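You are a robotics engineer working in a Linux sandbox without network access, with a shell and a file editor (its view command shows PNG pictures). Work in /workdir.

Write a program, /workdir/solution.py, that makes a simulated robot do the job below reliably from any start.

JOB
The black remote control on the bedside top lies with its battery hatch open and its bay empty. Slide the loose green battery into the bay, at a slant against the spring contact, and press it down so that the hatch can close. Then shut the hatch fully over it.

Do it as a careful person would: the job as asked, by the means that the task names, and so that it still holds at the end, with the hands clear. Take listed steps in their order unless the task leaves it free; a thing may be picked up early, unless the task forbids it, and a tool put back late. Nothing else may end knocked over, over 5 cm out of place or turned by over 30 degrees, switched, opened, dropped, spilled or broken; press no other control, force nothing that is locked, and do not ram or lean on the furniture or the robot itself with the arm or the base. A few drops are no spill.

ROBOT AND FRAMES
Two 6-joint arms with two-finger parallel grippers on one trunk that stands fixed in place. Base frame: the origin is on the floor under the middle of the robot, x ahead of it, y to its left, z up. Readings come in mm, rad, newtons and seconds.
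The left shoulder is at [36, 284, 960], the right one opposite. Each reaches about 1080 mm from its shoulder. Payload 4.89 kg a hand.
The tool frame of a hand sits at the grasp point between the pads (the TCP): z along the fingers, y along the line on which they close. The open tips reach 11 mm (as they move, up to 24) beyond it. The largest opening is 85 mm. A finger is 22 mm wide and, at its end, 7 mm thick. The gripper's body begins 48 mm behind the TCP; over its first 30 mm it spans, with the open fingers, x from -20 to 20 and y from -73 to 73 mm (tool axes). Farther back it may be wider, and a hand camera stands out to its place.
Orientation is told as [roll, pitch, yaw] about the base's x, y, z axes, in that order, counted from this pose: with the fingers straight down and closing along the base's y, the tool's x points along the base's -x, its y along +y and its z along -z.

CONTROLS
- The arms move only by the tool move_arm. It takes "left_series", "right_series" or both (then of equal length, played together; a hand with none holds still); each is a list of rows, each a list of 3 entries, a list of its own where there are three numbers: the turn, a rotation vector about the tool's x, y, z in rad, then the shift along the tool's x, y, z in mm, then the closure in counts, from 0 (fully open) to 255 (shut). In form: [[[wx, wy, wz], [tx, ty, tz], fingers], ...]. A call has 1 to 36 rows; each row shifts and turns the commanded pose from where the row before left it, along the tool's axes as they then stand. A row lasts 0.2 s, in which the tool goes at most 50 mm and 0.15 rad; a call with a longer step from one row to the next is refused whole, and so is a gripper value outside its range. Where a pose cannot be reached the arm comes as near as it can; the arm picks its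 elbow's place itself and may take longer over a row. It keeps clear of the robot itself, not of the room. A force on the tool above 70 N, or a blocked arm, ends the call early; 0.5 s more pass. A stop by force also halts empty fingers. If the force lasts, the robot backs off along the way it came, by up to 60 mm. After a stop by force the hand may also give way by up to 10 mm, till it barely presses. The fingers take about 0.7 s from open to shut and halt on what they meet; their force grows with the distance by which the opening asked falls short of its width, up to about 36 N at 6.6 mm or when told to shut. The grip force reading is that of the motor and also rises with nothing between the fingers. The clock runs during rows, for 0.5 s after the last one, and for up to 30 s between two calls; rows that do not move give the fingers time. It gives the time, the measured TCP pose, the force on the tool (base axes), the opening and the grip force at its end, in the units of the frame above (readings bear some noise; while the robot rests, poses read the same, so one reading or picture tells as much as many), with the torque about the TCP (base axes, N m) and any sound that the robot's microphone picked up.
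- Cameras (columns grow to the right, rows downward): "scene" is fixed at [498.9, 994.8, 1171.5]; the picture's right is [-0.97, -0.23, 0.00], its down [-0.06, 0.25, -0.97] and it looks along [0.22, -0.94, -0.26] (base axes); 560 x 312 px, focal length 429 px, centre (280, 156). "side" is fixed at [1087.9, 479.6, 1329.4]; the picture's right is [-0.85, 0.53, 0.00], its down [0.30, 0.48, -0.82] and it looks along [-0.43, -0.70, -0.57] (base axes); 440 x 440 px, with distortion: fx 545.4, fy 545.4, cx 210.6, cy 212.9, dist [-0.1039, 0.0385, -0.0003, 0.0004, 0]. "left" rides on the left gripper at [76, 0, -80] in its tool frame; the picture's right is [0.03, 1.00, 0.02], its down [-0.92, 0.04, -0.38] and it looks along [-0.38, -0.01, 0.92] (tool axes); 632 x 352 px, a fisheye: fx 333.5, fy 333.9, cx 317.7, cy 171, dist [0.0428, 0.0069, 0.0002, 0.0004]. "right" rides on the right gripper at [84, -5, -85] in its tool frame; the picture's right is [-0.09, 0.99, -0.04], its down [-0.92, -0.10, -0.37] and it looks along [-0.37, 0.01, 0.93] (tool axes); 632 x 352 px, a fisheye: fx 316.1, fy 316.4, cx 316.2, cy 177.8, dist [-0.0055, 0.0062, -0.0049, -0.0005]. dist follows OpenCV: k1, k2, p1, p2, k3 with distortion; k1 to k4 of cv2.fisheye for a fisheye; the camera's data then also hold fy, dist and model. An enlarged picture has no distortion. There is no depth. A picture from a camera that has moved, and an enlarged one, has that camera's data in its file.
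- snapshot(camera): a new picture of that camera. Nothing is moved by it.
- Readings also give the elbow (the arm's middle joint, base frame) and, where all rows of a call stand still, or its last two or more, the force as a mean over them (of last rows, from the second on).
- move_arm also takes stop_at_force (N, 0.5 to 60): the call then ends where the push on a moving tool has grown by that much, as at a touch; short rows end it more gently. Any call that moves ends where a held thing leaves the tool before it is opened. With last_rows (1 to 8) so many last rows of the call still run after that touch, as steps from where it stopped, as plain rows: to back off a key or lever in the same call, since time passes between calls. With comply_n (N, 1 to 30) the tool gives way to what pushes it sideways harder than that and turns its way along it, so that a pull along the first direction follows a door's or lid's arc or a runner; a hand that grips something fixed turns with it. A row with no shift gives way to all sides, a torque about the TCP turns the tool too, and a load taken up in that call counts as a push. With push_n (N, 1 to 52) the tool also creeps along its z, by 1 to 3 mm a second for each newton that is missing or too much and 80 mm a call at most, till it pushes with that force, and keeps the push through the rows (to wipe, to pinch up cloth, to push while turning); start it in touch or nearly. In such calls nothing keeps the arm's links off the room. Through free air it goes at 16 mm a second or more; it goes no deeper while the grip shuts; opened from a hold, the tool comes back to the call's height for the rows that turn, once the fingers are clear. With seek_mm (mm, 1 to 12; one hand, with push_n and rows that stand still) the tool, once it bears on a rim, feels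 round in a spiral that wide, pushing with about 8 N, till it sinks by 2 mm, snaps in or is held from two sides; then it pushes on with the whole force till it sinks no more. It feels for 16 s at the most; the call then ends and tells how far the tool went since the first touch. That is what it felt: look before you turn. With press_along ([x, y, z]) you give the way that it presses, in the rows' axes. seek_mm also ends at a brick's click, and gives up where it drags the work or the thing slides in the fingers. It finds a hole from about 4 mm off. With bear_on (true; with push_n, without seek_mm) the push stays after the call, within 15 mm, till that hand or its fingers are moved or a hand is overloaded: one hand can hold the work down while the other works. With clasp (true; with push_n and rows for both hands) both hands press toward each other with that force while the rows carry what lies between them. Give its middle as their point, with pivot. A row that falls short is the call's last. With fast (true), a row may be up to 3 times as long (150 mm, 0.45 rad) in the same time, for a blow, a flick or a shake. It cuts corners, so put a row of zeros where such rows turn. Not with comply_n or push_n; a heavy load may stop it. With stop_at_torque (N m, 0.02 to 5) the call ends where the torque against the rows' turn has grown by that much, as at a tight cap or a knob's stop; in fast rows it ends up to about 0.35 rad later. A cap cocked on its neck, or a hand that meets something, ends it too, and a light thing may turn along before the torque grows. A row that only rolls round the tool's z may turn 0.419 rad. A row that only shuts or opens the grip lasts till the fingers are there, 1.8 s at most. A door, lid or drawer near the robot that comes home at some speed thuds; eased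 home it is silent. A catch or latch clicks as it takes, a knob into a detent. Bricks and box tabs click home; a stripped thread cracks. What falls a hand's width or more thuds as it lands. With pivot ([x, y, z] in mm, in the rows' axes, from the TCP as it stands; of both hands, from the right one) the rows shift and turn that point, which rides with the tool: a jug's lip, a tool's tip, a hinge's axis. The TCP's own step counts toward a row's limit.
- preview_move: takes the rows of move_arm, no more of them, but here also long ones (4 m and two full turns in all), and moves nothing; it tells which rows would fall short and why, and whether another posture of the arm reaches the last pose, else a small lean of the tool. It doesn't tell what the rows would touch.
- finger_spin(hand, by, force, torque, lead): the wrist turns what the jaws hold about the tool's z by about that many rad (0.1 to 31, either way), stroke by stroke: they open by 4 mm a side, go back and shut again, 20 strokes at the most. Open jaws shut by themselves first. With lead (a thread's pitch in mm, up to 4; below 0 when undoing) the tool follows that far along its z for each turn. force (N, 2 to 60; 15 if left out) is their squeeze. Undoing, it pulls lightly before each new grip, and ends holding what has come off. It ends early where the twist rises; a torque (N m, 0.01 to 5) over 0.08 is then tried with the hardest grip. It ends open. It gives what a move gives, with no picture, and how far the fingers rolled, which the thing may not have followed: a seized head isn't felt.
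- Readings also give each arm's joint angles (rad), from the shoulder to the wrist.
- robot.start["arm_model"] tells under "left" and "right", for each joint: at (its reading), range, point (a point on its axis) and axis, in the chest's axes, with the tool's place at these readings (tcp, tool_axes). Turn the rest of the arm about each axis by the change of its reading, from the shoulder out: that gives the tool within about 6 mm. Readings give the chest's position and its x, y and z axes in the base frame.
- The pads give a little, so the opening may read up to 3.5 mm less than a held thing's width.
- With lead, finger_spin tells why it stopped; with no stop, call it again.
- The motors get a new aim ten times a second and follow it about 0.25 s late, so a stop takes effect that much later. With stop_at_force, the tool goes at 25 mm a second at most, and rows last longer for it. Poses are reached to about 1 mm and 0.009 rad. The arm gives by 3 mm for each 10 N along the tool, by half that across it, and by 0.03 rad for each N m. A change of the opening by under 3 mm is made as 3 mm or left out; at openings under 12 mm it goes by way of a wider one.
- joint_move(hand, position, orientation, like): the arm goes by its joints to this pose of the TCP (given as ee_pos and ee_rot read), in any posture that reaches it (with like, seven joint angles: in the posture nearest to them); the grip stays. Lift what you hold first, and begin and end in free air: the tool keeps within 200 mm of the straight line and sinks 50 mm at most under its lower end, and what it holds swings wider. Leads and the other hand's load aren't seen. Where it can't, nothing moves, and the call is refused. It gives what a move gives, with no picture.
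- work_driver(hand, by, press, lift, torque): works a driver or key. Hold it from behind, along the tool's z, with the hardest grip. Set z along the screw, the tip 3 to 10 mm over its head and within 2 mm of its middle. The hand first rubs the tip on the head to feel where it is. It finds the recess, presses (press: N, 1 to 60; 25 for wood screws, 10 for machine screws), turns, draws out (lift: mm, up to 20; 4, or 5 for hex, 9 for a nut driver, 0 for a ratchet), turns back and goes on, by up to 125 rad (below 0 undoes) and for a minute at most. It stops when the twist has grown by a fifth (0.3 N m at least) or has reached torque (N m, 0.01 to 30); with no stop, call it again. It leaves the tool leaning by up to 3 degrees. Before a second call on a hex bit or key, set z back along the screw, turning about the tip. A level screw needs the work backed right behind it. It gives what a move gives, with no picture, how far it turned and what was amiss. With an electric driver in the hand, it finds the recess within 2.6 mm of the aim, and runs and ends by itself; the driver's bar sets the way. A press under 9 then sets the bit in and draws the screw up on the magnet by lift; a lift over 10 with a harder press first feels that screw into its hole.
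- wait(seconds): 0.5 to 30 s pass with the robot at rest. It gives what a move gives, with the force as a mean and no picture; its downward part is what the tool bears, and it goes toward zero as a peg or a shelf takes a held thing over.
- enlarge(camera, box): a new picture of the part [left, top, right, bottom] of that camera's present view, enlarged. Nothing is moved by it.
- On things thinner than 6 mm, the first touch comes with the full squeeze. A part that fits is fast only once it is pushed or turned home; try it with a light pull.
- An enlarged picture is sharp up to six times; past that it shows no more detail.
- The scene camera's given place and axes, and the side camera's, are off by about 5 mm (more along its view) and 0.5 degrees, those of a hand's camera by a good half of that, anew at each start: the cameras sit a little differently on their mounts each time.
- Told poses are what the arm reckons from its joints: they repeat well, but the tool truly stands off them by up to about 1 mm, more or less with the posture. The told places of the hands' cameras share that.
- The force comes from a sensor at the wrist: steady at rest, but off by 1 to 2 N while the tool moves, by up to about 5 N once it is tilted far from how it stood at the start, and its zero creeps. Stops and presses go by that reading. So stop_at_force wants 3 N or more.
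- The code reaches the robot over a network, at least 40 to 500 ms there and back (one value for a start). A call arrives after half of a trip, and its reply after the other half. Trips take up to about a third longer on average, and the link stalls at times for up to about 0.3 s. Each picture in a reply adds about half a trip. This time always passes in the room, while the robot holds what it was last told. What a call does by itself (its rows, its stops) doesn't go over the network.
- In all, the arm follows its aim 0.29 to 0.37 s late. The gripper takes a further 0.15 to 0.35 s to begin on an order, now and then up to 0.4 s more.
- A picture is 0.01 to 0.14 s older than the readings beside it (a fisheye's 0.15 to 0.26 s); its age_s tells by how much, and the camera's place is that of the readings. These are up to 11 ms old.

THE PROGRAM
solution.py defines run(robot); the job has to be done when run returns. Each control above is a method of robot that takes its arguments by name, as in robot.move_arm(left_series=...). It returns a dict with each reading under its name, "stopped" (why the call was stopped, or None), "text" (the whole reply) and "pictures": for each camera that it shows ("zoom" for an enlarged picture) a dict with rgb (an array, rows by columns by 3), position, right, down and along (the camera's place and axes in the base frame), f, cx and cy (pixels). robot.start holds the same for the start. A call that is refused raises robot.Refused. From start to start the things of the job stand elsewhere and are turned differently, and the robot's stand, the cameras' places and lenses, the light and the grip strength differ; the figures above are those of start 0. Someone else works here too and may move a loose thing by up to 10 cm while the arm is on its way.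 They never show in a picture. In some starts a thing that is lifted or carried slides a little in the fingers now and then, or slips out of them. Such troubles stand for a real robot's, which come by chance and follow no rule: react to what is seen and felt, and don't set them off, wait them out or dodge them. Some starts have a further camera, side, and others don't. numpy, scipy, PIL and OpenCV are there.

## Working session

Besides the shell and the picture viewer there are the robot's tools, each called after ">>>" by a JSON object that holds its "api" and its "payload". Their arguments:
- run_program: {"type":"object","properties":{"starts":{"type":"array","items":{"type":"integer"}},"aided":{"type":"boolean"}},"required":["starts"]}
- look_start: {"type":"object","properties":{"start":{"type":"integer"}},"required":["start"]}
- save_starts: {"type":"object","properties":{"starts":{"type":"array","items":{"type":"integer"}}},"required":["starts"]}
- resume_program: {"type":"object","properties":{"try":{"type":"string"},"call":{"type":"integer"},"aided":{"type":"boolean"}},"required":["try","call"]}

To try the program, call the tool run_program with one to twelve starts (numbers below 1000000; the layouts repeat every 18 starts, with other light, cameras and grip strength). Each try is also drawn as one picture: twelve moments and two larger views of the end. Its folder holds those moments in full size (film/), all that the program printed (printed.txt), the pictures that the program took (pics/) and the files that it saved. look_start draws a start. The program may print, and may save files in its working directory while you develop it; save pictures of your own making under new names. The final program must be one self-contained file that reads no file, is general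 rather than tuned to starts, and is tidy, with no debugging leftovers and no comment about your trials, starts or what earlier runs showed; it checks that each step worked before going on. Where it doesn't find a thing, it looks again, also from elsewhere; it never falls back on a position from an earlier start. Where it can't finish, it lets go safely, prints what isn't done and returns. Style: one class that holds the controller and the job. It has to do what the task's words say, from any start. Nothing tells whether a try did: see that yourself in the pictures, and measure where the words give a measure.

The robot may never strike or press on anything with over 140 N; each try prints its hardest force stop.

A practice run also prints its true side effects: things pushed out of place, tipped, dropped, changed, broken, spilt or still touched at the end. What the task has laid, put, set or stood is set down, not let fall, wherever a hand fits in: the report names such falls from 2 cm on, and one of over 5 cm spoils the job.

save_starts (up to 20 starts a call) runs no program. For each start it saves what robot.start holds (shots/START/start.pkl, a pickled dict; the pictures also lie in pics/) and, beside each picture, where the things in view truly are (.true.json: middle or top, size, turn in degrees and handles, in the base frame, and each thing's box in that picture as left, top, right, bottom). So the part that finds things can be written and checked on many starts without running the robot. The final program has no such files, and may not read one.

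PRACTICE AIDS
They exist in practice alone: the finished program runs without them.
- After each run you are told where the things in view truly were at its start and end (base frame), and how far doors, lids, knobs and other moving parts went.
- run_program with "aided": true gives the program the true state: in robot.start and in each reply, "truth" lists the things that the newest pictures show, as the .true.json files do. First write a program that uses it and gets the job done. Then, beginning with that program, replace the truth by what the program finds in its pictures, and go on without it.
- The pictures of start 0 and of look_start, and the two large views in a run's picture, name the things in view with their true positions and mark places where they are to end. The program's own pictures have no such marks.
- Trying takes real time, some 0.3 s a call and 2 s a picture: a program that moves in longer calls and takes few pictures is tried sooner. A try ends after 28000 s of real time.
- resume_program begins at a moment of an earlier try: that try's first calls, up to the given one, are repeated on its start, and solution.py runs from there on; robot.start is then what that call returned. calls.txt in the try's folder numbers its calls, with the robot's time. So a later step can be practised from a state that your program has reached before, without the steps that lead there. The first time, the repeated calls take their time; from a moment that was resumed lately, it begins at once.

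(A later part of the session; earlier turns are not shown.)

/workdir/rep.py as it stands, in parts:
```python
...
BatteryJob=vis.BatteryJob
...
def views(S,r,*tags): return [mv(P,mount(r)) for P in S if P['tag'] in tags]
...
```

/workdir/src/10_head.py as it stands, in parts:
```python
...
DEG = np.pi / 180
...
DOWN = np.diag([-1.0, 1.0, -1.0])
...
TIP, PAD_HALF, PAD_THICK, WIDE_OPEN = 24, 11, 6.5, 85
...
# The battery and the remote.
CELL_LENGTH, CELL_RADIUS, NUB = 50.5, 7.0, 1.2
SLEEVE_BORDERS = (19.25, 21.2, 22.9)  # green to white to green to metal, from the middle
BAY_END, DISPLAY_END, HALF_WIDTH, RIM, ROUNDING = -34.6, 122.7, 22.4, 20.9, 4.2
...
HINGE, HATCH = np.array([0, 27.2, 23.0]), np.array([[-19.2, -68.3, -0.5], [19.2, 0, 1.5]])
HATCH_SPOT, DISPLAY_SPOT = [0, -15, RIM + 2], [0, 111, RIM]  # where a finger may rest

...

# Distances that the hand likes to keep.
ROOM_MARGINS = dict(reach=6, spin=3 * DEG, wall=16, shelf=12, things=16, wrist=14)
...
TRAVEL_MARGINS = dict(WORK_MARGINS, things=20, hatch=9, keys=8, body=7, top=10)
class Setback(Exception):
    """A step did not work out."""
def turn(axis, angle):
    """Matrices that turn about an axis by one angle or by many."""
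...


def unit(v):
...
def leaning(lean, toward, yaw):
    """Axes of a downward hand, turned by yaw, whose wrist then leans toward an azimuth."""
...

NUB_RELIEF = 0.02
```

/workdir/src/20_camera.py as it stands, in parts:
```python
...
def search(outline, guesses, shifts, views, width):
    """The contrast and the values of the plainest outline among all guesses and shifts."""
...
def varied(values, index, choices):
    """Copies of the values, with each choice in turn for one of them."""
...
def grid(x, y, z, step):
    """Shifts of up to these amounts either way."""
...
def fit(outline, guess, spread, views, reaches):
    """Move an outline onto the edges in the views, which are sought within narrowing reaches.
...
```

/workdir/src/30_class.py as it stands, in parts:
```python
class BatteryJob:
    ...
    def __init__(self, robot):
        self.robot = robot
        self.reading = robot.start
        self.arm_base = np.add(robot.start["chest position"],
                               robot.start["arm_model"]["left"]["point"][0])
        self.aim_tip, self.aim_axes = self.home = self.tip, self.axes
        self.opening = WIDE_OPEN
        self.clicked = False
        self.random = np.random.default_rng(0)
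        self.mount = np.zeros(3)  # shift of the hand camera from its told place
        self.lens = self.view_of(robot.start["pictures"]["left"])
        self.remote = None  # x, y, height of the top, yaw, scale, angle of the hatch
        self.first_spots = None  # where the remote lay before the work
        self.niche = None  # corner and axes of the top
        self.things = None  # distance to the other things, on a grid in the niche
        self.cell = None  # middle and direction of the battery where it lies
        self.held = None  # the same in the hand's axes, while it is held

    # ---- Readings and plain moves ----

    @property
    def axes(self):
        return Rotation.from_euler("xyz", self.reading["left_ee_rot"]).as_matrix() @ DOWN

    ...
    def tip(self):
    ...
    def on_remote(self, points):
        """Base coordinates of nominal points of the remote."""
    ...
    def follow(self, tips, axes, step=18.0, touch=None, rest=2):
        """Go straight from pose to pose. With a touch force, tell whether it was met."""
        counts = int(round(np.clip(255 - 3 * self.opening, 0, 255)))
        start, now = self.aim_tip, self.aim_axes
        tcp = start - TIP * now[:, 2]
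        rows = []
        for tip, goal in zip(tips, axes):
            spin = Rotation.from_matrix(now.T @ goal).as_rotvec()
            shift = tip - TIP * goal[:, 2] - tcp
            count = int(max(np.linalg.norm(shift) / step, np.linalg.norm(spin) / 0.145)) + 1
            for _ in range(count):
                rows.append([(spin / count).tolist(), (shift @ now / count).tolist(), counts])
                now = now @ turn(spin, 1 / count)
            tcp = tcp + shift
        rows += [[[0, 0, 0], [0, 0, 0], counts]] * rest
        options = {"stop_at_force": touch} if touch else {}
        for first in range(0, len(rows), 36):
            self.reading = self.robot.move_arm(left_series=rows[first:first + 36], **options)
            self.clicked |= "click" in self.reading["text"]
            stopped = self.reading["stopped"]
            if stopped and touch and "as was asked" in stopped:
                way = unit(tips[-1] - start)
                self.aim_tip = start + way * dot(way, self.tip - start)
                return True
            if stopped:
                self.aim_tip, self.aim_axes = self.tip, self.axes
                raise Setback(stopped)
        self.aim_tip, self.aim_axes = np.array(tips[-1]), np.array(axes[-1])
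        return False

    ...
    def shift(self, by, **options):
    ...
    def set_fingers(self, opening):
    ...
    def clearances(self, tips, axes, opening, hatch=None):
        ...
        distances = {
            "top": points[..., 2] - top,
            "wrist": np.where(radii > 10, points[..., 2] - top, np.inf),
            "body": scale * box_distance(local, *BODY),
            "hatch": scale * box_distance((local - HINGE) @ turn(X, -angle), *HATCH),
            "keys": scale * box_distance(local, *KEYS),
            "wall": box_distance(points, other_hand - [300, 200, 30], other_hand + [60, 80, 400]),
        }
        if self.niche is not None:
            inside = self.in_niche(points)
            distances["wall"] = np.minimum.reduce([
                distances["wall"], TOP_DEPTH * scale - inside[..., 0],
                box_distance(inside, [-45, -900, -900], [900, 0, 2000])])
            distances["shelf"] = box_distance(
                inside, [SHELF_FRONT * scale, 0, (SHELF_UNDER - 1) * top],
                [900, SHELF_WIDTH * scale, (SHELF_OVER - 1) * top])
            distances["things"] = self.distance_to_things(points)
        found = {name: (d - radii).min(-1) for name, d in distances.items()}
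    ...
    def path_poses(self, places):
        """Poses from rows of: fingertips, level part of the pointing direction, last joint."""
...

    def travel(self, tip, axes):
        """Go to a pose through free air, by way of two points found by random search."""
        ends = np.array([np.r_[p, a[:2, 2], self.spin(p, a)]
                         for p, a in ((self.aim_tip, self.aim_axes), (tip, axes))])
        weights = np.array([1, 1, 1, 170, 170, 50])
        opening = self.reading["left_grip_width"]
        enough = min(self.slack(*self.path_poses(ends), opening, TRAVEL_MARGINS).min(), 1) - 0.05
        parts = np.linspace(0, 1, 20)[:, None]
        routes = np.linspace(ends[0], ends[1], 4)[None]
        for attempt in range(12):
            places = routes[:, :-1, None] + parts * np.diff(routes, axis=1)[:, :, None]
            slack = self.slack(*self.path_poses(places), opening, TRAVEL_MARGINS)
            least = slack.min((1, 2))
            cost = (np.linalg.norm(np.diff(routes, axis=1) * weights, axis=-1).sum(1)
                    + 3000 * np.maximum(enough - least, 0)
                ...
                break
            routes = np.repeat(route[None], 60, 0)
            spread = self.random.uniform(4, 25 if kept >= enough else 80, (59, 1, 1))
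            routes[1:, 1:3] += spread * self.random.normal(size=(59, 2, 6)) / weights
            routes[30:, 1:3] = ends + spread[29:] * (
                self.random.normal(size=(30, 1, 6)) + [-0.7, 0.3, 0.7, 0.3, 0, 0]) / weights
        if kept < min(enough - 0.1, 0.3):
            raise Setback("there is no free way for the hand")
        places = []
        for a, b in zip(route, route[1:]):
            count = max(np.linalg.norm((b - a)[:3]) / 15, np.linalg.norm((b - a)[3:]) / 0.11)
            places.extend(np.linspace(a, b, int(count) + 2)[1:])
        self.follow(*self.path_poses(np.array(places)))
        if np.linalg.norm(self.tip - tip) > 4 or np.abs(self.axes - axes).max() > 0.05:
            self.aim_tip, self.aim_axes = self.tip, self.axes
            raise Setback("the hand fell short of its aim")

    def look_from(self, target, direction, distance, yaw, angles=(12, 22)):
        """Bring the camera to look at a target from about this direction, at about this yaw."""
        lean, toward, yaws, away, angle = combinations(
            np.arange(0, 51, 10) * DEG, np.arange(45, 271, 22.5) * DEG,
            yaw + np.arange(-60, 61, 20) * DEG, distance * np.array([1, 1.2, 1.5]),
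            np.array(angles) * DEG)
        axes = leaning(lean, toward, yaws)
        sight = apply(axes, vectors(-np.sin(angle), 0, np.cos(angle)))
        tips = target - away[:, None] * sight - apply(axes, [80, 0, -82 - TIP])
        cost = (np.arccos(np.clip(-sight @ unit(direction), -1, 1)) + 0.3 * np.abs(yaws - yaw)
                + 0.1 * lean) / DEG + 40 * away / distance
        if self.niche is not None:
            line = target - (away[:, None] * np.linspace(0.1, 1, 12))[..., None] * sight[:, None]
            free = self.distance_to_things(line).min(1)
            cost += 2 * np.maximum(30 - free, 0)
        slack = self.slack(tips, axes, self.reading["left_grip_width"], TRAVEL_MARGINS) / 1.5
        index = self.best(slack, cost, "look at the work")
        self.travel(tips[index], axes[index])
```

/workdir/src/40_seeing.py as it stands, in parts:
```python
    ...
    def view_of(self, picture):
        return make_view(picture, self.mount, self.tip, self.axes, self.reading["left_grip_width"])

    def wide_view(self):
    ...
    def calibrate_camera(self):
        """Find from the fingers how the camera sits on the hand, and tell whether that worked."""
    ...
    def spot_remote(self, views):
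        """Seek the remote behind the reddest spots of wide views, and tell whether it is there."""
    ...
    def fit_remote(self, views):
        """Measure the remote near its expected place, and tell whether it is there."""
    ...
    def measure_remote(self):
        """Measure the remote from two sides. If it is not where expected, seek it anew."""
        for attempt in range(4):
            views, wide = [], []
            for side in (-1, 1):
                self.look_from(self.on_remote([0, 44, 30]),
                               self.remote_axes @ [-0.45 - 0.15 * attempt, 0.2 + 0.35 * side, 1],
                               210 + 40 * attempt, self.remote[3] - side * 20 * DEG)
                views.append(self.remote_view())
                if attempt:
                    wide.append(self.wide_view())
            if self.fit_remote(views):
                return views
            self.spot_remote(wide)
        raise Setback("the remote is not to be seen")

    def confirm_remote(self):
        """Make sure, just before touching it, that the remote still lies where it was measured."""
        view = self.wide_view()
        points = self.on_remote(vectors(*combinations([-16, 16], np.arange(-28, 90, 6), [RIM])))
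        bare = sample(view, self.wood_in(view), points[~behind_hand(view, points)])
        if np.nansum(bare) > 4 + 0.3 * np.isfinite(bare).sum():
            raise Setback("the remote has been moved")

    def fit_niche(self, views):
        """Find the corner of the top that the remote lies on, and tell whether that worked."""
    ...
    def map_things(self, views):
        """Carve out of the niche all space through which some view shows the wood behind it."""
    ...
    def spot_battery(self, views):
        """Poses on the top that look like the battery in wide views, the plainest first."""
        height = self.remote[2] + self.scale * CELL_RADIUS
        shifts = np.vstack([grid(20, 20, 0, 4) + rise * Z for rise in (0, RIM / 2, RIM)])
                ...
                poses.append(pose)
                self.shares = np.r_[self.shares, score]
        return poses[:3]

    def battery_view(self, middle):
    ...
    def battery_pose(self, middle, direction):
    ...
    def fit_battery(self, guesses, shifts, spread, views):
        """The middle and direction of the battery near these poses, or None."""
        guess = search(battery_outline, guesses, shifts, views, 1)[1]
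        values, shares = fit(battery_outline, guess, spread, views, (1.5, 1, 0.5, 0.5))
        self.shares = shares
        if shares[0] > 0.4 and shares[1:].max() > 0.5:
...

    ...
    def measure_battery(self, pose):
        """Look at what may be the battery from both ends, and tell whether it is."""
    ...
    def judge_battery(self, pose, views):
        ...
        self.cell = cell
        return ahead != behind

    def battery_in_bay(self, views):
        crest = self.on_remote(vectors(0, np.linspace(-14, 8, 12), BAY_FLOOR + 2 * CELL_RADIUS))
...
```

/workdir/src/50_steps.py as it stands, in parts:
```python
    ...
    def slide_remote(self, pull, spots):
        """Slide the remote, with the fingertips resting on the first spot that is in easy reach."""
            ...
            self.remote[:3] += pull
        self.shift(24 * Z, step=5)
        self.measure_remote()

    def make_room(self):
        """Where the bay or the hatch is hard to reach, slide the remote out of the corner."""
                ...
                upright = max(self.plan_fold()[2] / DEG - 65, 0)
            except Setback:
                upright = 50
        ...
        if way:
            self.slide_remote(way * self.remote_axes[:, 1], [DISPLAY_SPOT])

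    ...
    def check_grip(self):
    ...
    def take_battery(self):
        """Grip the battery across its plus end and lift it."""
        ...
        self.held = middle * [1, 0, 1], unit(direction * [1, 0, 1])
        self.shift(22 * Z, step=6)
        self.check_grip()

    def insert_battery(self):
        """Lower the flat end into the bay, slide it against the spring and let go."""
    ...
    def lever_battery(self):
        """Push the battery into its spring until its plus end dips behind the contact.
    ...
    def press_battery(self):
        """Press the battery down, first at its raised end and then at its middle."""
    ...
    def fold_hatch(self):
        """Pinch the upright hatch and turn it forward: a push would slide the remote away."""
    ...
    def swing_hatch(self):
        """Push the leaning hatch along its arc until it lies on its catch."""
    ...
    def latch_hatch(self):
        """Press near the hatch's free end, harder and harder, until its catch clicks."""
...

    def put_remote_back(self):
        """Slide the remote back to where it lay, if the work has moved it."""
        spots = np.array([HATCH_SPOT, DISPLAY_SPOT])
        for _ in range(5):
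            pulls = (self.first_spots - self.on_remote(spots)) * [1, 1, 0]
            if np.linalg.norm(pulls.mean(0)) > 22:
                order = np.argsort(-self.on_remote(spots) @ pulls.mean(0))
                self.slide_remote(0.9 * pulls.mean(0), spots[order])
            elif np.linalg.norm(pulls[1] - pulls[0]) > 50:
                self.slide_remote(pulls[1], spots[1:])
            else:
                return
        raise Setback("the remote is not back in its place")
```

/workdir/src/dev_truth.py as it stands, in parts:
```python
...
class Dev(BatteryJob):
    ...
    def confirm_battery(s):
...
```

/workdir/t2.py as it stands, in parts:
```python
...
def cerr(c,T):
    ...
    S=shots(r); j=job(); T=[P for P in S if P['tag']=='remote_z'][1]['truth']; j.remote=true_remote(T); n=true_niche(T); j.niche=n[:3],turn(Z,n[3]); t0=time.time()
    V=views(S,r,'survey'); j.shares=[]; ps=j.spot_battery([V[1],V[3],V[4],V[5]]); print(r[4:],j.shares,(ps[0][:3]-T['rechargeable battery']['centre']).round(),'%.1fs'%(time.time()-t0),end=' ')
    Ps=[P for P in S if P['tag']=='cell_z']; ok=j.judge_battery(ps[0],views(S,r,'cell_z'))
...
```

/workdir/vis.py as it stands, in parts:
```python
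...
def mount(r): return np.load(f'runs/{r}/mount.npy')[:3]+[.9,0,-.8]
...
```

```bash
cd /workdir && python - <<'E'
h=open('src/10_head.py').read()
h=h.replace("NUB_RELIEF = 0.02\n","").replace("50.5, 7.0, 1.2\n","50.5, 7.1, 1.2\nNUB_RELIEF = 0.02  # the flat end shows less than this, the plus end more\n")
open('src/10_head.py','w').write(h)
s=open('src/40_seeing.py').read()
s=s.replace('''        values, shares = fit(battery_outline, guess, spread, views, (1.5, 1, 0.5, 0.5))
''','''        guess = fit(battery_outline, guess, spread, views, (1.5, 1))[0]
        along = turn(Z, guess[3]) @ turn(X, guess[5]) @ Y
        guess = search(battery_outline, [guess], np.outer(np.arange(-5, 5.1, 0.25), along), views, 0.7)[1]
        values, shares = fit(battery_outline, guess, spread, views, (0.5, 0.5))
''')
s=s.replace("        return ahead != behind\n","        return max(ahead, behind) > 1.5 * min(ahead, behind)\n")
a=s.index("    def battery_in_bay")
s=s[:a]+'''    def confirm_battery(self):
        """Measure the battery once more from just above it."""
        pose = self.battery_pose(*self.cell)
        self.cell = self.fit_battery(varied(pose, 3, pose[3] + np.array([-6, 0, 6]) * DEG),
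                                     grid(10, 10, 0, 1.2), [5, 5, 0.01, 0.2, 1e-4, 1e-4],
                                     [self.battery_view(pose[:3])])
        if self.cell is None:
            raise Setback("the battery is no longer where it lay")

    def measure_held(self):
        """Measure how the battery sits in the fingers, and tell how far its flat end has slid."""
        middle, direction = self.held
        guesses = [self.battery_pose(self.tip + self.axes @ twist @ middle, self.axes @ twist @ direction)
                   for twist in turn(Y, np.array([0, -8, 8, -16, 16]) * DEG)]
        cell = self.fit_battery(guesses, grid(8, 1, 6, 1) @ self.axes.T, [2, 2, 2, 0.05, 1e-4, 0.1],
                                [self.battery_view(guesses[0][:3])])
        if cell is None:
            return 0
        self.held = (cell[0] - self.tip) @ self.axes * [1, 0, 1], unit(cell[1] @ self.axes * [1, 0, 1])
        return np.linalg.norm(self.held[0] - middle + CELL_LENGTH / 2 * (self.held[1] - direction))

'''+s[a:]
open('src/40_seeing.py','w').write(s)
t=open('t2.py').read()
a=t.index("    V=views(S,r,'survey')")
t=t[:a]+'''    Ps=[P for P in S if P['tag']=='cell_z']; t=Ps[-1]['truth']['rechargeable battery']; ok=j.judge_battery(np.r_[np.add(t['centre'],[2,-3,0]),t['yaw']*DEG+.1,j.scale,0],views(S,r,'cell_z'))
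    print(r[4:],ok,j.shares,cerr(j.cell,Ps[-1]['truth']) if ok else '',end=' ')
    P=[P for P in S if P['tag']=='hover_z'][-1]; t=P['truth']['rechargeable battery']; j.cell=np.add(t['centre'],[3,2,0]),turn(Z,t['yaw']*DEG)@Y; c0=j.cell
    j.battery_view=lambda m:mv(P,mount(r)); j.confirm_battery(); print('hover',cerr(j.cell,P['truth']),j.shares)
    for k,P in enumerate([P for P in S if P['tag']=='held_z']):
        j.reading=dict(left_ee_rot=Rotation.from_matrix(P['axes']@DOWN).as_euler('xyz'),left_ee_pos=P['tip']-TIP*P['axes'][:,2]); t=P['truth']['rechargeable battery']
        if k==0: h=(t['centre']-j.tip)@j.axes,c0[1]@j.axes
        j.held=h; d=j.measure_held(); print('      held %.1f'%d,(j.held[0]-(t['centre']-j.tip)@j.axes).round(1),'%.1f'%((j.held[1]-h[1])[2]/DEG),j.shares)
'''
open('t2.py','w').write(t)
E
python t2.py
```

```text
start18 True [0.96 0.96 0.96] [-1.  -0.8  0.4 -0.2  0. ] hover [-0.5 -0.6  0.  -0.1  0. ] [0.92 0.92 0.92]
      held 5.5 [-5.4 -0.1  3.3] -6.4 [0.69 0.85 0.31]
      held 3.8 [-2.7 -0.   0.3] -5.7 [0.77 0.92 0.46]
start20 True [0.96 0.96 0.96] [ 0.2  0.   0.7  0.3 -0. ] hover [0.6 0.3 0.  0.3 0. ] [0.92 0.92 0.92]
      held 4.0 [-3.7  0.2  1.1] -6.7 [0.62 0.77 0.31]
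start24 True [0.88 0.9  0.92] [ 0.2  0.7  0.4 -0.5  0. ] hover [-0.2  0.7  0.  -0.3  0. ] [0.92 0.92 0.92]
      held 0.0 [0. 0. 0.] 0.0 [0.31 0.19 0.81]
      held 5.4 [-5.8  0.   2.7] -7.2 [0.54 0.69 0.38]
start2 True [0.72 0.5  0.82] [ 0.3  0.4 -0.4  0.7  0. ] hover [ 0.1 -0.1  0.  -0.   0. ] [0.92 0.92 0.92]
      held 0.0 [0. 0. 0.] 0.0 [0.35 0.88 0.88]
start4 True [0.92 0.64 0.64] [-0.1  2.   0.3  0.3 -0. ] hover [-0.3 -1.7 -0.   0.6 -0. ] [0.92 0.92 0.92]
start5 True [0.96 0.96 0.94] [-0.5 -0.1  0.3  0.8 -0. ] hover [-0.8  0.1  0.   0.8  0. ] [0.92 0.92 0.92]
      held 0.6 [-0.5  0.4  0.5] -0.8 [0.5  0.85 0.92]
      held 2.9 [ 2.4 -0.2 -2.3] 0.4 [0.77 0.81 0.92]
start7 True [0.96 0.96 0.94] [-0.4  0.2  0.7 -0.1 -0. ] hover [ 0.1  0.7  0.  -0.5  0. ] [0.92 0.92 0.92]
      held 6.3 [-5.7  0.   4. ] -2.9 [0.46 0.73 0.85]
      held 6.3 [-6.3  0.3  3. ] -6.6 [0.62 0.81 0.65]
start9 True [0.96 0.9  0.96] [-0.2  0.4 -0.3 -0.1  0. ] hover [-0.6  0.   0.  -0.2  0. ] [0.92 0.92 0.92]
      held 2.3 [ 1.7 -0.1 -1.6] 0.4 [0.42 0.77 0.88]
      held 0.4 [-0.4 -0.1 -0.4] -0.9 [0.69 0.77 0.92]
start10 True [0.96 0.96 0.96] [-0.5 -0.2  0.2 -0.2 -0. ] hover [-0.5  0.1  0.  -0.3  0. ] [0.92 0.92 0.92]
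      held 3.1 [ 2.   0.5 -2.4] 0.4 [0.77 0.73 0.92]
      held 5.0 [-4.5  0.1  2.9] -6.4 [0.73 0.85 0.81]
```

```bash
cd /workdir && python - <<'E'
s=open('src/40_seeing.py').read()
a=s.index("    def measure_held"); b=s.index("    def battery_in_bay")
s=s[:a]+'''    def measure_held(self):
        """Measure how the battery sits in the fingers, and tell how far its flat end has slid."""
        middle, direction = self.tip + self.axes @ self.held[0], self.axes @ self.held[1]
        view = self.battery_view(middle)
        closing = self.axes[:, 1]
        guesses = [self.battery_pose(middle, twist @ direction)
                   for twist in turn(closing, np.arange(-16, 17) * DEG)]
        shifts = np.outer(np.arange(-9, 9.1, 0.3), unit(np.cross(closing, middle - view.eye)))
        score, pose = search(battery_outline, guesses, shifts, [view], 0.7)
        self.shares = score
        if score < 0.35:
            return 0
        now = turn(Z, pose[3]) @ turn(X, pose[5]) @ Y
        self.held = (pose[:3] - self.tip) @ self.axes, now @ self.axes
        return np.linalg.norm(pose[:3] - middle + CELL_LENGTH / 2 * (now - direction))

'''+s[b:]
open('src/40_seeing.py','w').write(s)
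E
python t2.py | grep held | cut -c1-50
```

```text
      held 0.4 [ 0.  0. -0.] -1.0 0.59269019379012
      held 0.7 [ 0.3  0.1 -0.6] -1.0 0.65177794708
      held 0.7 [-0.2 -0.  -0.2] -1.0 0.59976422101
      held 0.3 [ 0.2 -0.   0.2] -1.0 0.39985480253
      held 0.3 [-0.3  0.  -0.7] -1.0 0.38459960345
      held 0.7 [ 0.6 -0.   0.6] -2.0 0.48158810056
      held 0.0 [0. 0. 0.] 0.0 0.4062678238441204
      held 0.0 [ 0.3 -0.6 -0.2] 0.0 0.293050590602
      held 1.0 [-0.4 -0.  -0.4] -1.0 0.44563339496
      held 0.9 [-0.5  0.3 -0. ] 0.0 0.455525661336
      held 0.4 [ 0. -0. -0.] -1.0 0.53176561991373
      held 0.4 [-0.2 -0.  -0.4] -1.0 0.53474698121
      held 1.0 [-0.4 -0.  -0.4] -1.0 0.38712833667
      held 0.0 [ 0.4 -0.4  0.1] 0.0 0.275266499354
```

```bash
cd /workdir && python - <<'E'
h=open('src/10_head.py').read()
h=h.replace("# Distances that the hand","""# Poses for the first search: shift from the start, lean, azimuth of the lean and yaw (degrees).
SEARCH_POSES = [
    ([0, 0, 70], 34, 165, -12), ([-70, 50, 100], 30, 160, -5), ([20, 100, 70], 36, 145, -25),
    ([0, 100, 110], 22, 135, -30), ([-80, 40, 110], 20, 170, 0), ([0, 0, 90], 18, 160, -10),
    ([-60, 0, 60], 46, 170, -8), ([-90, 70, 90], 46, 155, -20), ([0, 130, 60], 46, 135, -40)]

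# Distances that the hand""")
open('src/10_head.py','w').write(h)

c=open('src/30_class.py').read()
c=c.replace("""        self.held = None  # the same in the hand's axes, while it is held
""","""        self.held = None  # the same in the hand's axes, while it is held
        self.taken_at = None  # pose of the hand just above where it took the battery
        self.overview = []  # wide views in which the battery has not been sought yet
        self.touched = False  # whether the hand may have moved the remote since it was measured
        self.levered = self.seated = self.shut = False
        self.folds = 0
""")
a=c.index("        enough = min(self.slack"); b=c.index("        places = []\n")
c=c[:a]+'''        at_ends = self.slack(*self.path_poses(ends), opening, TRAVEL_MARGINS)
        parts = np.linspace(0, 1, 20)[:, None]
        routes = np.linspace(ends[0], ends[1], 4)[None]
        for attempt in range(12):
            places = routes[:, :-1, None] + parts * np.diff(routes, axis=1)[:, :, None]
            slack = self.slack(*self.path_poses(places), opening, TRAVEL_MARGINS)
            from_ends = np.linalg.norm((places[..., None, :] - ends) * weights, axis=-1)
            lack = np.maximum(np.minimum((at_ends + from_ends / 120).min(-1), 1) - 0.08 - slack, 0)
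            cost = (np.linalg.norm(np.diff(routes, axis=1) * weights, axis=-1).sum(1)
                    + 3000 * lack.max((1, 2)) + 1500 * np.maximum(1 - slack, 0).mean((1, 2)))
            if self.held is not None:
                cost += 3 * routes[..., 2].max(1) + 3 * routes[..., 2].mean(1)
            index = np.argmin(cost)
            route, kept, free = routes[index], slack[index].min(), not lack[index].any()
            if free and attempt not in (1, 2, 3):
                break
            routes = np.repeat(route[None], 60, 0)
            spread = self.random.uniform(4, 25 if free else 80, (59, 1, 1))
            routes[1:, 1:3] += spread * self.random.normal(size=(59, 2, 6)) / weights
            routes[30:, 1:3] = ends + spread[29:] * (
                self.random.normal(size=(30, 1, 6)) + [-0.7, 0.3, 0.7, 0.3, 0, 0]) / weights
        if kept < min(at_ends.min() - 0.15, 0.3):
            raise Setback("there is no free way for the hand")
'''+c[b:]
c=c.replace("def travel(self, tip, axes):","def travel(self, tip, axes, exact=True):")
c=c.replace("""            self.aim_tip, self.aim_axes = self.tip, self.axes
            raise Setback("the hand fell short of its aim")
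""","""            print('SHORT', (self.tip - tip).round(), np.round(self.reading['left_joint angles'], 1), self.reading['text'][:150])
            if exact:
                raise Setback("the hand fell short of its aim")
""")
c=c.replace("        self.travel(tips[index], axes[index])\n","        self.travel(tips[index], axes[index], exact=False)\n")
c=c.replace("        if self.niche is not None:\n            line =","        if self.things is not None:\n            line =")
open('src/30_class.py','w').write(c)

s=open('src/40_seeing.py').read()
s=s.replace("""        self.shares = score
        if score < 0.35:
            return 0
""","""        if score < search(battery_outline, [guesses[16]], np.zeros((1, 3)), [view], 0.7)[0] + 0.12 or score < 0.25:
            return 0
""")
s=s.replace("""        for attempt in range(4):
            views, wide = [], []""","""        before = self.on_remote(SPOTS)
        for attempt in range(4):
            views, wide = [], []""")
s=s.replace("""            if self.fit_remote(views):
                return views
""","""            if self.fit_remote(views):
                if self.first_spots is None:
                    self.first_spots = self.on_remote(SPOTS)
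                elif not self.touched:  # where someone else has laid it is now its place
                    self.first_spots += self.on_remote(SPOTS) - before
                self.touched = False
                return views
""")
s=s.replace("""            raise Setback("the remote has been moved")
""","""            raise Setback("the remote has been moved")
        self.touched = True
""")
s=s.replace("                self.shares = np.r_[self.shares, score]\n","")
open('src/40_seeing.py','w').write(s)
h=open('src/10_head.py').read()
h=h.replace("HATCH_SPOT, DISPLAY_SPOT = [0, -15, RIM + 2], [0, 111, RIM]  # where a finger may rest","SPOTS = np.array([[0, -15, 24.0], [0, 111, 21.0]])  # for a finger, on the shut hatch and the display")
open('src/10_head.py','w').write(h)

s=open('src/50_steps.py').read()
s=s.replace("[DISPLAY_SPOT]","SPOTS[1:]")
s=s.replace("""        self.shift(24 * Z, step=5)
        self.measure_remote()
""","""        self.shift(24 * Z, step=5)
""").replace("SPOTS[1:])\n","SPOTS[1:])\n            self.measure_remote()\n")
s=s.replace("""        self.shift(22 * Z, step=6)
        self.check_grip()
""","""        self.taken_at = self.aim_tip + 14 * Z, self.aim_axes
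        self.shift(14 * Z, step=4)
        self.check_grip()
        self.measure_held()

    def lay_battery_down(self):
        self.travel(*self.taken_at, exact=False)
        self.shift(-18 * Z, step=1.5, touch=3)
        self.held = self.cell = None
        self.set_fingers(24)
""")
a=s.index("    def put_remote_back")
s=s[:a]+'''    def put_remote_back(self):
        """Slide the remote toward where it lay. Tell whether it is there already."""
        pulls = (self.first_spots - self.on_remote(SPOTS)) * [1, 1, 0]
        pull = pulls.mean(0)
        if np.linalg.norm(pull) > 28:
            self.slide_remote(0.9 * pull, SPOTS[np.argsort(-self.on_remote(SPOTS) @ pull)])
        elif np.linalg.norm(pulls[1] - pulls[0]) > 50:
            self.slide_remote(pulls[1], SPOTS[1:])
        else:
            return True
        return False

'''
open('src/50_steps.py','w').write(s)
E
cat > src/60_job.py <<'E'
    # ---- The job ----

    def find_remote(self):
        """Look ahead from poses near the start until the remote shows."""
        calibrated = self.calibrate_camera()
        views = []
        for shift, *angles in SEARCH_POSES:
            self.follow([self.home[0] + shift], [leaning(*np.radians(angles))])
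            calibrated = calibrated or self.calibrate_camera()
            views.append(self.wide_view())
            if len(views) >= 3 and self.spot_remote(views[-3:]):
                return views[-3:]
        raise Setback("the remote is nowhere to be seen")

    def look_over(self, azimuth, elevation, distance):
        """A wide view of the top from a direction given in degrees."""
        corner, axes = self.niche
        direction = axes @ turn(Z, azimuth * DEG) @ turn(Y, -elevation * DEG) @ X
        self.look_from(corner + axes @ [150, 170, 40], direction, distance, (azimuth - 180) * DEG)
        return self.wide_view()

    def survey(self):
        """Find the remote, the niche around it and the things that stand there."""
        views = self.find_remote()
        self.niche = self.remote[:3] - [220, 40, 0], np.eye(3)  # as near to the hand as it can be
        found = False
        for azimuth, elevation in ((170, 34), (150, 48), (130, 30), (110, 48), (90, 32), (150, 72)):
            views.append(self.look_over(azimuth, elevation, 400))
            found = found or self.fit_niche(views[-4:])
        if not self.fit_niche(views[3:]) and not found:
            raise Setback("the edges of the bedside top are not to be seen")
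        self.map_things(views)
        self.overview = [views[3], views[4], views[6], views[8]]

    def find_battery(self):
        for attempt in range(4):
            views = self.overview or [self.look_over(azimuth, 62 - 9 * attempt, 340)
                                      for azimuth in (165, 105)]
            self.overview = []
            if any(self.measure_battery(pose, attempt) for pose in self.spot_battery(views)[:attempt + 1]):
                return
        raise Setback("the battery is not to be seen")

    def load_battery(self):
        self.find_battery()
        if np.linalg.norm(self.first_spots - self.on_remote(SPOTS), axis=1).max() < 15:
            self.make_room()
        self.take_battery()
        self.insert_battery()

    def take_next_step(self):
        """Look at the remote and do what is due. Tell whether nothing was left to do."""
        views = self.measure_remote()
        hatch = self.remote[5] / DEG
        self.shut = self.seated and hatch < (2.2 if self.clicked else 1)
        if hatch > 80 and not self.battery_in_bay(views):
            self.levered = self.seated = False
            self.load_battery()
        elif not self.seated and not self.levered:
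            self.levered = True
            self.lever_battery()
        elif not self.seated:
            self.levered = False
            self.press_battery()
            self.seated = True
        elif hatch > 70 and self.folds < 3:
            self.folds += 1
            self.fold_hatch()
        elif hatch > 16:
            self.swing_hatch()
        elif not self.shut:
            self.latch_hatch()
        else:
            return self.put_remote_back()
        return False

    def come_clear(self):
        """After a setback, set down what is held and draw the hand back from the work."""
        if self.held is not None and self.reading["left_grip_width"] > CELL_RADIUS:
            self.lay_battery_down()
        self.held = None
        if self.remote is not None and self.tip[2] < self.remote[2] + 90:
            self.shift(12 * Z - 14 * self.axes[:, 2], step=5)

    def attempt(self, step):
        """The result of a step, or None after a setback."""
        try:
            return step()
        except (Setback, self.robot.Refused) as trouble:
            print("Setback:", trouble)
            return None

    def work(self):
        self.survey()
        for _ in range(30):
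            done = self.attempt(self.take_next_step)
            if done:
                return True
            if done is None:
                self.attempt(self.come_clear)
        return False

    def withdraw(self):
        if self.niche is not None:
            self.travel(*self.home, exact=False)

    def run(self):
        if self.attempt(self.work):
            print("Done: the battery is in its bay and the hatch is shut.")
        elif self.shut:
            print("Not done: the hatch is shut, but the remote is not back in its place.")
        elif self.seated:
            print("Not done: the battery is in its bay, but the hatch is not shut.")
        else:
            print("Not done: the battery is not seated in its bay, and the hatch is not shut.")
        self.attempt(self.withdraw)


def run(robot):
    BatteryJob(robot).run()
E
cat > src/dev_log.py <<'E'


import pickle
np.set_printoptions(precision=1,suppress=True,linewidth=170)
class Log(BatteryJob):
    shots=[]; tag='start'; lines=[]
    def view_of(s,P):
        s.shots.append(dict(P,tip=s.tip,axes=s.axes,tag=s.tag,opening=s.reading['left_grip_width'],mount=s.mount,remote=None if getattr(s,'remote',None) is None else s.remote.copy(),niche=getattr(s,'niche',None),cell=getattr(s,'cell',None),held=getattr(s,'held',None)))
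        return super().view_of(P)
    def note(s,*a): s.lines.append('%5.0f #%d '%(s.reading['time_s'],len(s.shots))+' '.join(str(x) for x in a))
    def best(s,slack,cost,purpose):
        i=super().best(slack,cost,purpose)
        if slack[i]<.95: s.note('  TIGHT',purpose,'%.2f'%slack[i])
        return i
def wrap(name):
    f=getattr(BatteryJob,name)
    def g(s,*a,**k):
        old=s.tag; s.tag=name; s.shares=''
        try: r=f(s,*a,**k)
        except Setback as e: s.note(name,'SETBACK',str(e)[:80]); raise
        finally: s.tag=old
        x=''
        if name in('spot_remote','fit_remote') and s.remote is not None: x=s.remote*[1,1,1,1/DEG,100,1/DEG]
        if name in('judge_battery','confirm_battery') and s.cell is not None: x='%s %.0f %s'%(s.cell[0],s.battery_pose(*s.cell)[3]/DEG,np.round(1000*np.array(s.reliefs)))
        if name=='calibrate_camera': x=s.mount
        if name=='latch_hatch': x=s.clicked
        if name=='slide_remote': x=a[0]
        s.note(name,'' if r is None else np.round(r*1,1),x,'' if isinstance(s.shares,str) or name not in('fit_remote','fit_niche','judge_battery','confirm_battery') else np.round(100*s.shares).astype(int))
        return r
    setattr(Log,name,g)
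for n in 'calibrate_camera spot_remote fit_remote fit_niche confirm_remote judge_battery confirm_battery measure_held slide_remote take_battery lay_battery_down insert_battery lever_battery press_battery fold_hatch swing_hatch latch_hatch'.split(): wrap(n)
def run(robot):
    j=Log(robot)
    try: j.run()
    finally:
        pickle.dump(j.shots,open('shots.pkl','wb')); open('log.txt','w').write('\n'.join(j.lines)+'\n')
        pickle.dump({k:v for k,v in vars(j).items() if k not in('robot','lens','overview','reading')},open('state.pkl','wb'))
E
cat > build.sh <<'E'
cd /workdir; cat src/10_head.py src/20_camera.py src/30_class.py src/40_seeing.py src/50_steps.py src/60_job.py "$@" > solution.py; python -c "import solution"
E
sh build.sh src/dev_log.py
```

```text
(no output)
```

>>> {"api": "run_program", "payload": {"starts": [0,2,4]}}

```text
start 0: the program crashed; ended at 1 s after 1 calls; force stops 0; side effects: none; picture: runs/024_start0/film.png
truly, at the start (base frame, mm): rechargeable battery middle [806.0, 65.0, 721.0], turned -146.0 degrees; remote control battery bay top [927.0, -158.0, 717.0], turned -22.0 degrees; remote control battery hatch middle [943.0, -119.0, 772.0], turned to 110.0 degrees (shut 0.0, open 110.0); lid middle [787.0, -94.0, 906.0], turned -26.0 degrees; narrow wardrobe door middle [657.0, -507.0, 1201.0], turned to 0.0 degrees (shut 0.0, open 88.0); water bottle middle [787.0, -94.0, 812.0], turned -26.0 degrees; remote control power key middle [957.0, -83.0, 738.0], slid to -0.0 (shut 0.0, open 2.0); remote control minus key middle [936.0, -104.0, 738.0], slid to -0.0 (shut 0.0, open 2.0)
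truly, at the end (base frame, mm): rechargeable battery middle [806.0, 65.0, 721.0], turned -146.0 degrees; remote control battery bay top [927.0, -158.0, 717.0], turned -22.0 degrees; remote control battery hatch middle [943.0, -119.0, 772.0], turned to 110.0 degrees (shut 0.0, open 110.0); lid middle [787.0, -94.0, 906.0], turned -26.0 degrees; narrow wardrobe door middle [657.0, -507.0, 1201.0], turned to 0.0 degrees (shut 0.0, open 88.0); water bottle middle [787.0, -94.0, 812.0], turned -26.0 degrees; remote control power key middle [957.0, -83.0, 738.0], slid to -0.0 (shut 0.0, open 2.0); remote control minus key middle [936.0, -104.0, 738.0], slid to -0.0 (shut 0.0, open 2.0)
truly, parts that move: remote control battery hatch turns from 0 (shut) to 110 (open) degrees: 110 at the start, 110 to 110 on the way, 110 at the end; narrow wardrobe door turns from 0 (shut) to 88 (open) degrees: 0 at the start, 0 to 0 on the way, 0 at the end; remote control power key slides from 0 (shut) to 2 (open) mm: -0 at the start, -0 to -0 on the way, -0 at the end; remote control minus key slides from 0 (shut) to 2 (open) mm: -0 at the start, -0 to -0 on the way, -0 at the end
Traceback (most recent call last):
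  File "solution.py", line 1373, in run
    try: j.run()
         ~~~~~^^
  File "solution.py", line 1327, in run
    if self.attempt(self.work):
       ~~~~~~~~~~~~^^^^^^^^^^^
  File "solution.py", line 1307, in attempt
    return step()
  File "solution.py", line 1313, in work
    self.survey()
    ~~~~~~~~~~~^^
  File "solution.py", line 1243, in survey
    views = self.find_remote()
  File "solution.py", line 1224, in find_remote
    calibrated = self.calibrate_camera()
  File "solution.py", line 1358, in g
    try: r=f(s,*a,**k)
           ~^^^^^^^^^^
  File "solution.py", line 615, in calibrate_camera
    views.append(self.close_view(self.tip + pad @ self.axes.T))
                 ~~~~~~~~~~~~~~~^^^^^^^^^^^^^^^^^^^^^^^^^^^^^^
  File "solution.py", line 601, in close_view
    return self.view_of(self.reading["pictures"]["zoom"])
           ~~~~~~~~~~~~^^^^^^^^^^^^^^^^^^^^^^^^^^^^^^^^^^
  File "solution.py", line 1347, in view_of
    s.shots.append(dict(P,tip=s.tip,axes=s.axes,tag=s.tag,opening=s.reading['left_grip_width'],mount=s.mount,remote=None if getattr(s,'remote',None) is None else s.remote.copy(),niche=getattr(s,'niche',None),cell=getattr(s,'cell',None),held=getattr(s,'held',None)))
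                              ^^^^^
  File "solution.py", line 367, in tip
    return self.reading["left_ee_pos"] + TIP * self.axes[:, 2]
           ~~~~~~~~~~~~^^^^^^^^^^^^^^^
KeyError: 'left_ee_pos'

start 2: the program crashed; ended at 0 s after 1 calls; force stops 0; side effects: none; picture: runs/024_start2/film.png
truly, at the start (base frame, mm): rechargeable battery middle [822.0, 171.0, 722.0], turned -57.0 degrees; remote control battery bay top [916.0, -25.0, 718.0], turned -4.0 degrees; remote control battery hatch middle [918.0, 15.0, 772.0], turned to 110.0 degrees (shut 0.0, open 110.0); narrow wardrobe door middle [780.0, -346.0, 1198.0], turned to 0.0 degrees (shut 0.0, open 88.0); mirror door middle [685.0, -685.0, 1197.0], turned to 0.0 degrees (shut 0.0, open 75.0)
truly, at the end (base frame, mm): rechargeable battery middle [822.0, 171.0, 722.0], turned -57.0 degrees; remote control battery bay top [916.0, -25.0, 718.0], turned -4.0 degrees; remote control battery hatch middle [918.0, 15.0, 772.0], turned to 110.0 degrees (shut 0.0, open 110.0); narrow wardrobe door middle [780.0, -346.0, 1198.0], turned to 0.0 degrees (shut 0.0, open 88.0); mirror door middle [685.0, -685.0, 1197.0], turned to 0.0 degrees (shut 0.0, open 75.0)
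truly, parts that move: remote control battery hatch turns from 0 (shut) to 110 (open) degrees: 110 at the start, 110 to 110 on the way, 110 at the end; narrow wardrobe door turns from 0 (shut) to 88 (open) degrees: 0 at the start, 0 to 0 on the way, 0 at the end; mirror door turns from 0 (shut) to 75 (open) degrees: 0 at the start, 0 to 0 on the way, 0 at the end
Traceback (most recent call last):
  File "solution.py", line 1373, in run
    try: j.run()
         ~~~~~^^
  File "solution.py", line 1327, in run
    if self.attempt(self.work):
       ~~~~~~~~~~~~^^^^^^^^^^^
  File "solution.py", line 1307, in attempt
    return step()
  File "solution.py", line 1313, in work
    self.survey()
    ~~~~~~~~~~~^^
  File "solution.py", line 1243, in survey
    views = self.find_remote()
  File "solution.py", line 1224, in find_remote
    calibrated = self.calibrate_camera()
  File "solution.py", line 1358, in g
    try: r=f(s,*a,**k)
           ~^^^^^^^^^^
  File "solution.py", line 615, in calibrate_camera
    views.append(self.close_view(self.tip + pad @ self.axes.T))
                 ~~~~~~~~~~~~~~~^^^^^^^^^^^^^^^^^^^^^^^^^^^^^^
  File "solution.py", line 601, in close_view
    return self.view_of(self.reading["pictures"]["zoom"])
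           ~~~~~~~~~~~~^^^^^^^^^^^^^^^^^^^^^^^^^^^^^^^^^^
  File "solution.py", line 1347, in view_of
    s.shots.append(dict(P,tip=s.tip,axes=s.axes,tag=s.tag,opening=s.reading['left_grip_width'],mount=s.mount,remote=None if getattr(s,'remote',None) is None else s.remote.copy(),niche=getattr(s,'niche',None),cell=getattr(s,'cell',None),held=getattr(s,'held',None)))
                              ^^^^^
  File "solution.py", line 367, in tip
    return self.reading["left_ee_pos"] + TIP * self.axes[:, 2]
           ~~~~~~~~~~~~^^^^^^^^^^^^^^^
KeyError: 'left_ee_pos'

start 4: the program crashed; ended at 1 s after 1 calls; force stops 0; side effects: none; picture: runs/024_start4/film.png
truly, at the start (base frame, mm): rechargeable battery middle [791.0, 137.0, 774.0], turned 14.0 degrees; remote control battery bay top [907.0, -14.0, 770.0], turned -9.0 degrees; remote control battery hatch middle [912.0, 24.0, 825.0], turned to 105.4 degrees (shut 0.0, open 110.0); narrow wardrobe door middle [729.0, -371.0, 1286.0], turned to 0.0 degrees (shut 0.0, open 88.0); remote control minus key middle [903.0, 39.0, 791.0], slid to -0.0 (shut 0.0, open 2.0); remote control power key middle [919.0, 64.0, 791.0], slid to -0.0 (shut 0.0, open 2.0); remote control middle [914.0, 32.0, 778.0], turned -9.0 degrees; remote control plus key middle [926.0, 35.0, 791.0], slid to -0.0 (shut 0.0, open 2.0)
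truly, at the end (base frame, mm): rechargeable battery middle [791.0, 137.0, 774.0], turned 14.0 degrees; remote control battery bay top [907.0, -14.0, 770.0], turned -9.0 degrees; remote control battery hatch middle [912.0, 24.0, 825.0], turned to 105.4 degrees (shut 0.0, open 110.0); narrow wardrobe door middle [729.0, -371.0, 1286.0], turned to 0.0 degrees (shut 0.0, open 88.0); remote control minus key middle [903.0, 39.0, 791.0], slid to -0.0 (shut 0.0, open 2.0); remote control power key middle [919.0, 64.0, 791.0], slid to -0.0 (shut 0.0, open 2.0); remote control middle [914.0, 32.0, 778.0], turned -9.0 degrees; remote control plus key middle [926.0, 35.0, 791.0], slid to -0.0 (shut 0.0, open 2.0)
truly, parts that move: remote control battery hatch turns from 0 (shut) to 110 (open) degrees: 105.4 at the start, 105.4 to 105.4 on the way, 105.4 at the end; narrow wardrobe door turns from 0 (shut) to 88 (open) degrees: 0 at the start, 0 to 0 on the way, 0 at the end; remote control minus key slides from 0 (shut) to 2 (open) mm: -0 at the start, -0 to -0 on the way, -0 at the end; remote control power key slides from 0 (shut) to 2 (open) mm: -0 at the start, -0 to -0 on the way, -0 at the end; remote control plus key slides from 0 (shut) to 2 (open) mm: -0 at the start, -0 to -0 on the way, -0 at the end
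Traceback (most recent call last):
  File "solution.py", line 1373, in run
    try: j.run()
         ~~~~~^^
  File "solution.py", line 1327, in run
    if self.attempt(self.work):
       ~~~~~~~~~~~~^^^^^^^^^^^
  File "solution.py", line 1307, in attempt
    return step()
  File "solution.py", line 1313, in work
    self.survey()
    ~~~~~~~~~~~^^
  File "solution.py", line 1243, in survey
    views = self.find_remote()
  File "solution.py", line 1224, in find_remote
    calibrated = self.calibrate_camera()
  File "solution.py", line 1358, in g
    try: r=f(s,*a,**k)
           ~^^^^^^^^^^
  File "solution.py", line 615, in calibrate_camera
    views.append(self.close_view(self.tip + pad @ self.axes.T))
                 ~~~~~~~~~~~~~~~^^^^^^^^^^^^^^^^^^^^^^^^^^^^^^
  File "solution.py", line 601, in close_view
    return self.view_of(self.reading["pictures"]["zoom"])
           ~~~~~~~~~~~~^^^^^^^^^^^^^^^^^^^^^^^^^^^^^^^^^^
  File "solution.py", line 1347, in view_of
    s.shots.append(dict(P,tip=s.tip,axes=s.axes,tag=s.tag,opening=s.reading['left_grip_width'],mount=s.mount,remote=None if getattr(s,'remote',None) is None else s.remote.copy(),niche=getattr(s,'niche',None),cell=getattr(s,'cell',None),held=getattr(s,'held',None)))
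                              ^^^^^
  File "solution.py", line 367, in tip
    return self.reading["left_ee_pos"] + TIP * self.axes[:, 2]
           ~~~~~~~~~~~~^^^^^^^^^^^^^^^
KeyError: 'left_ee_pos'
```

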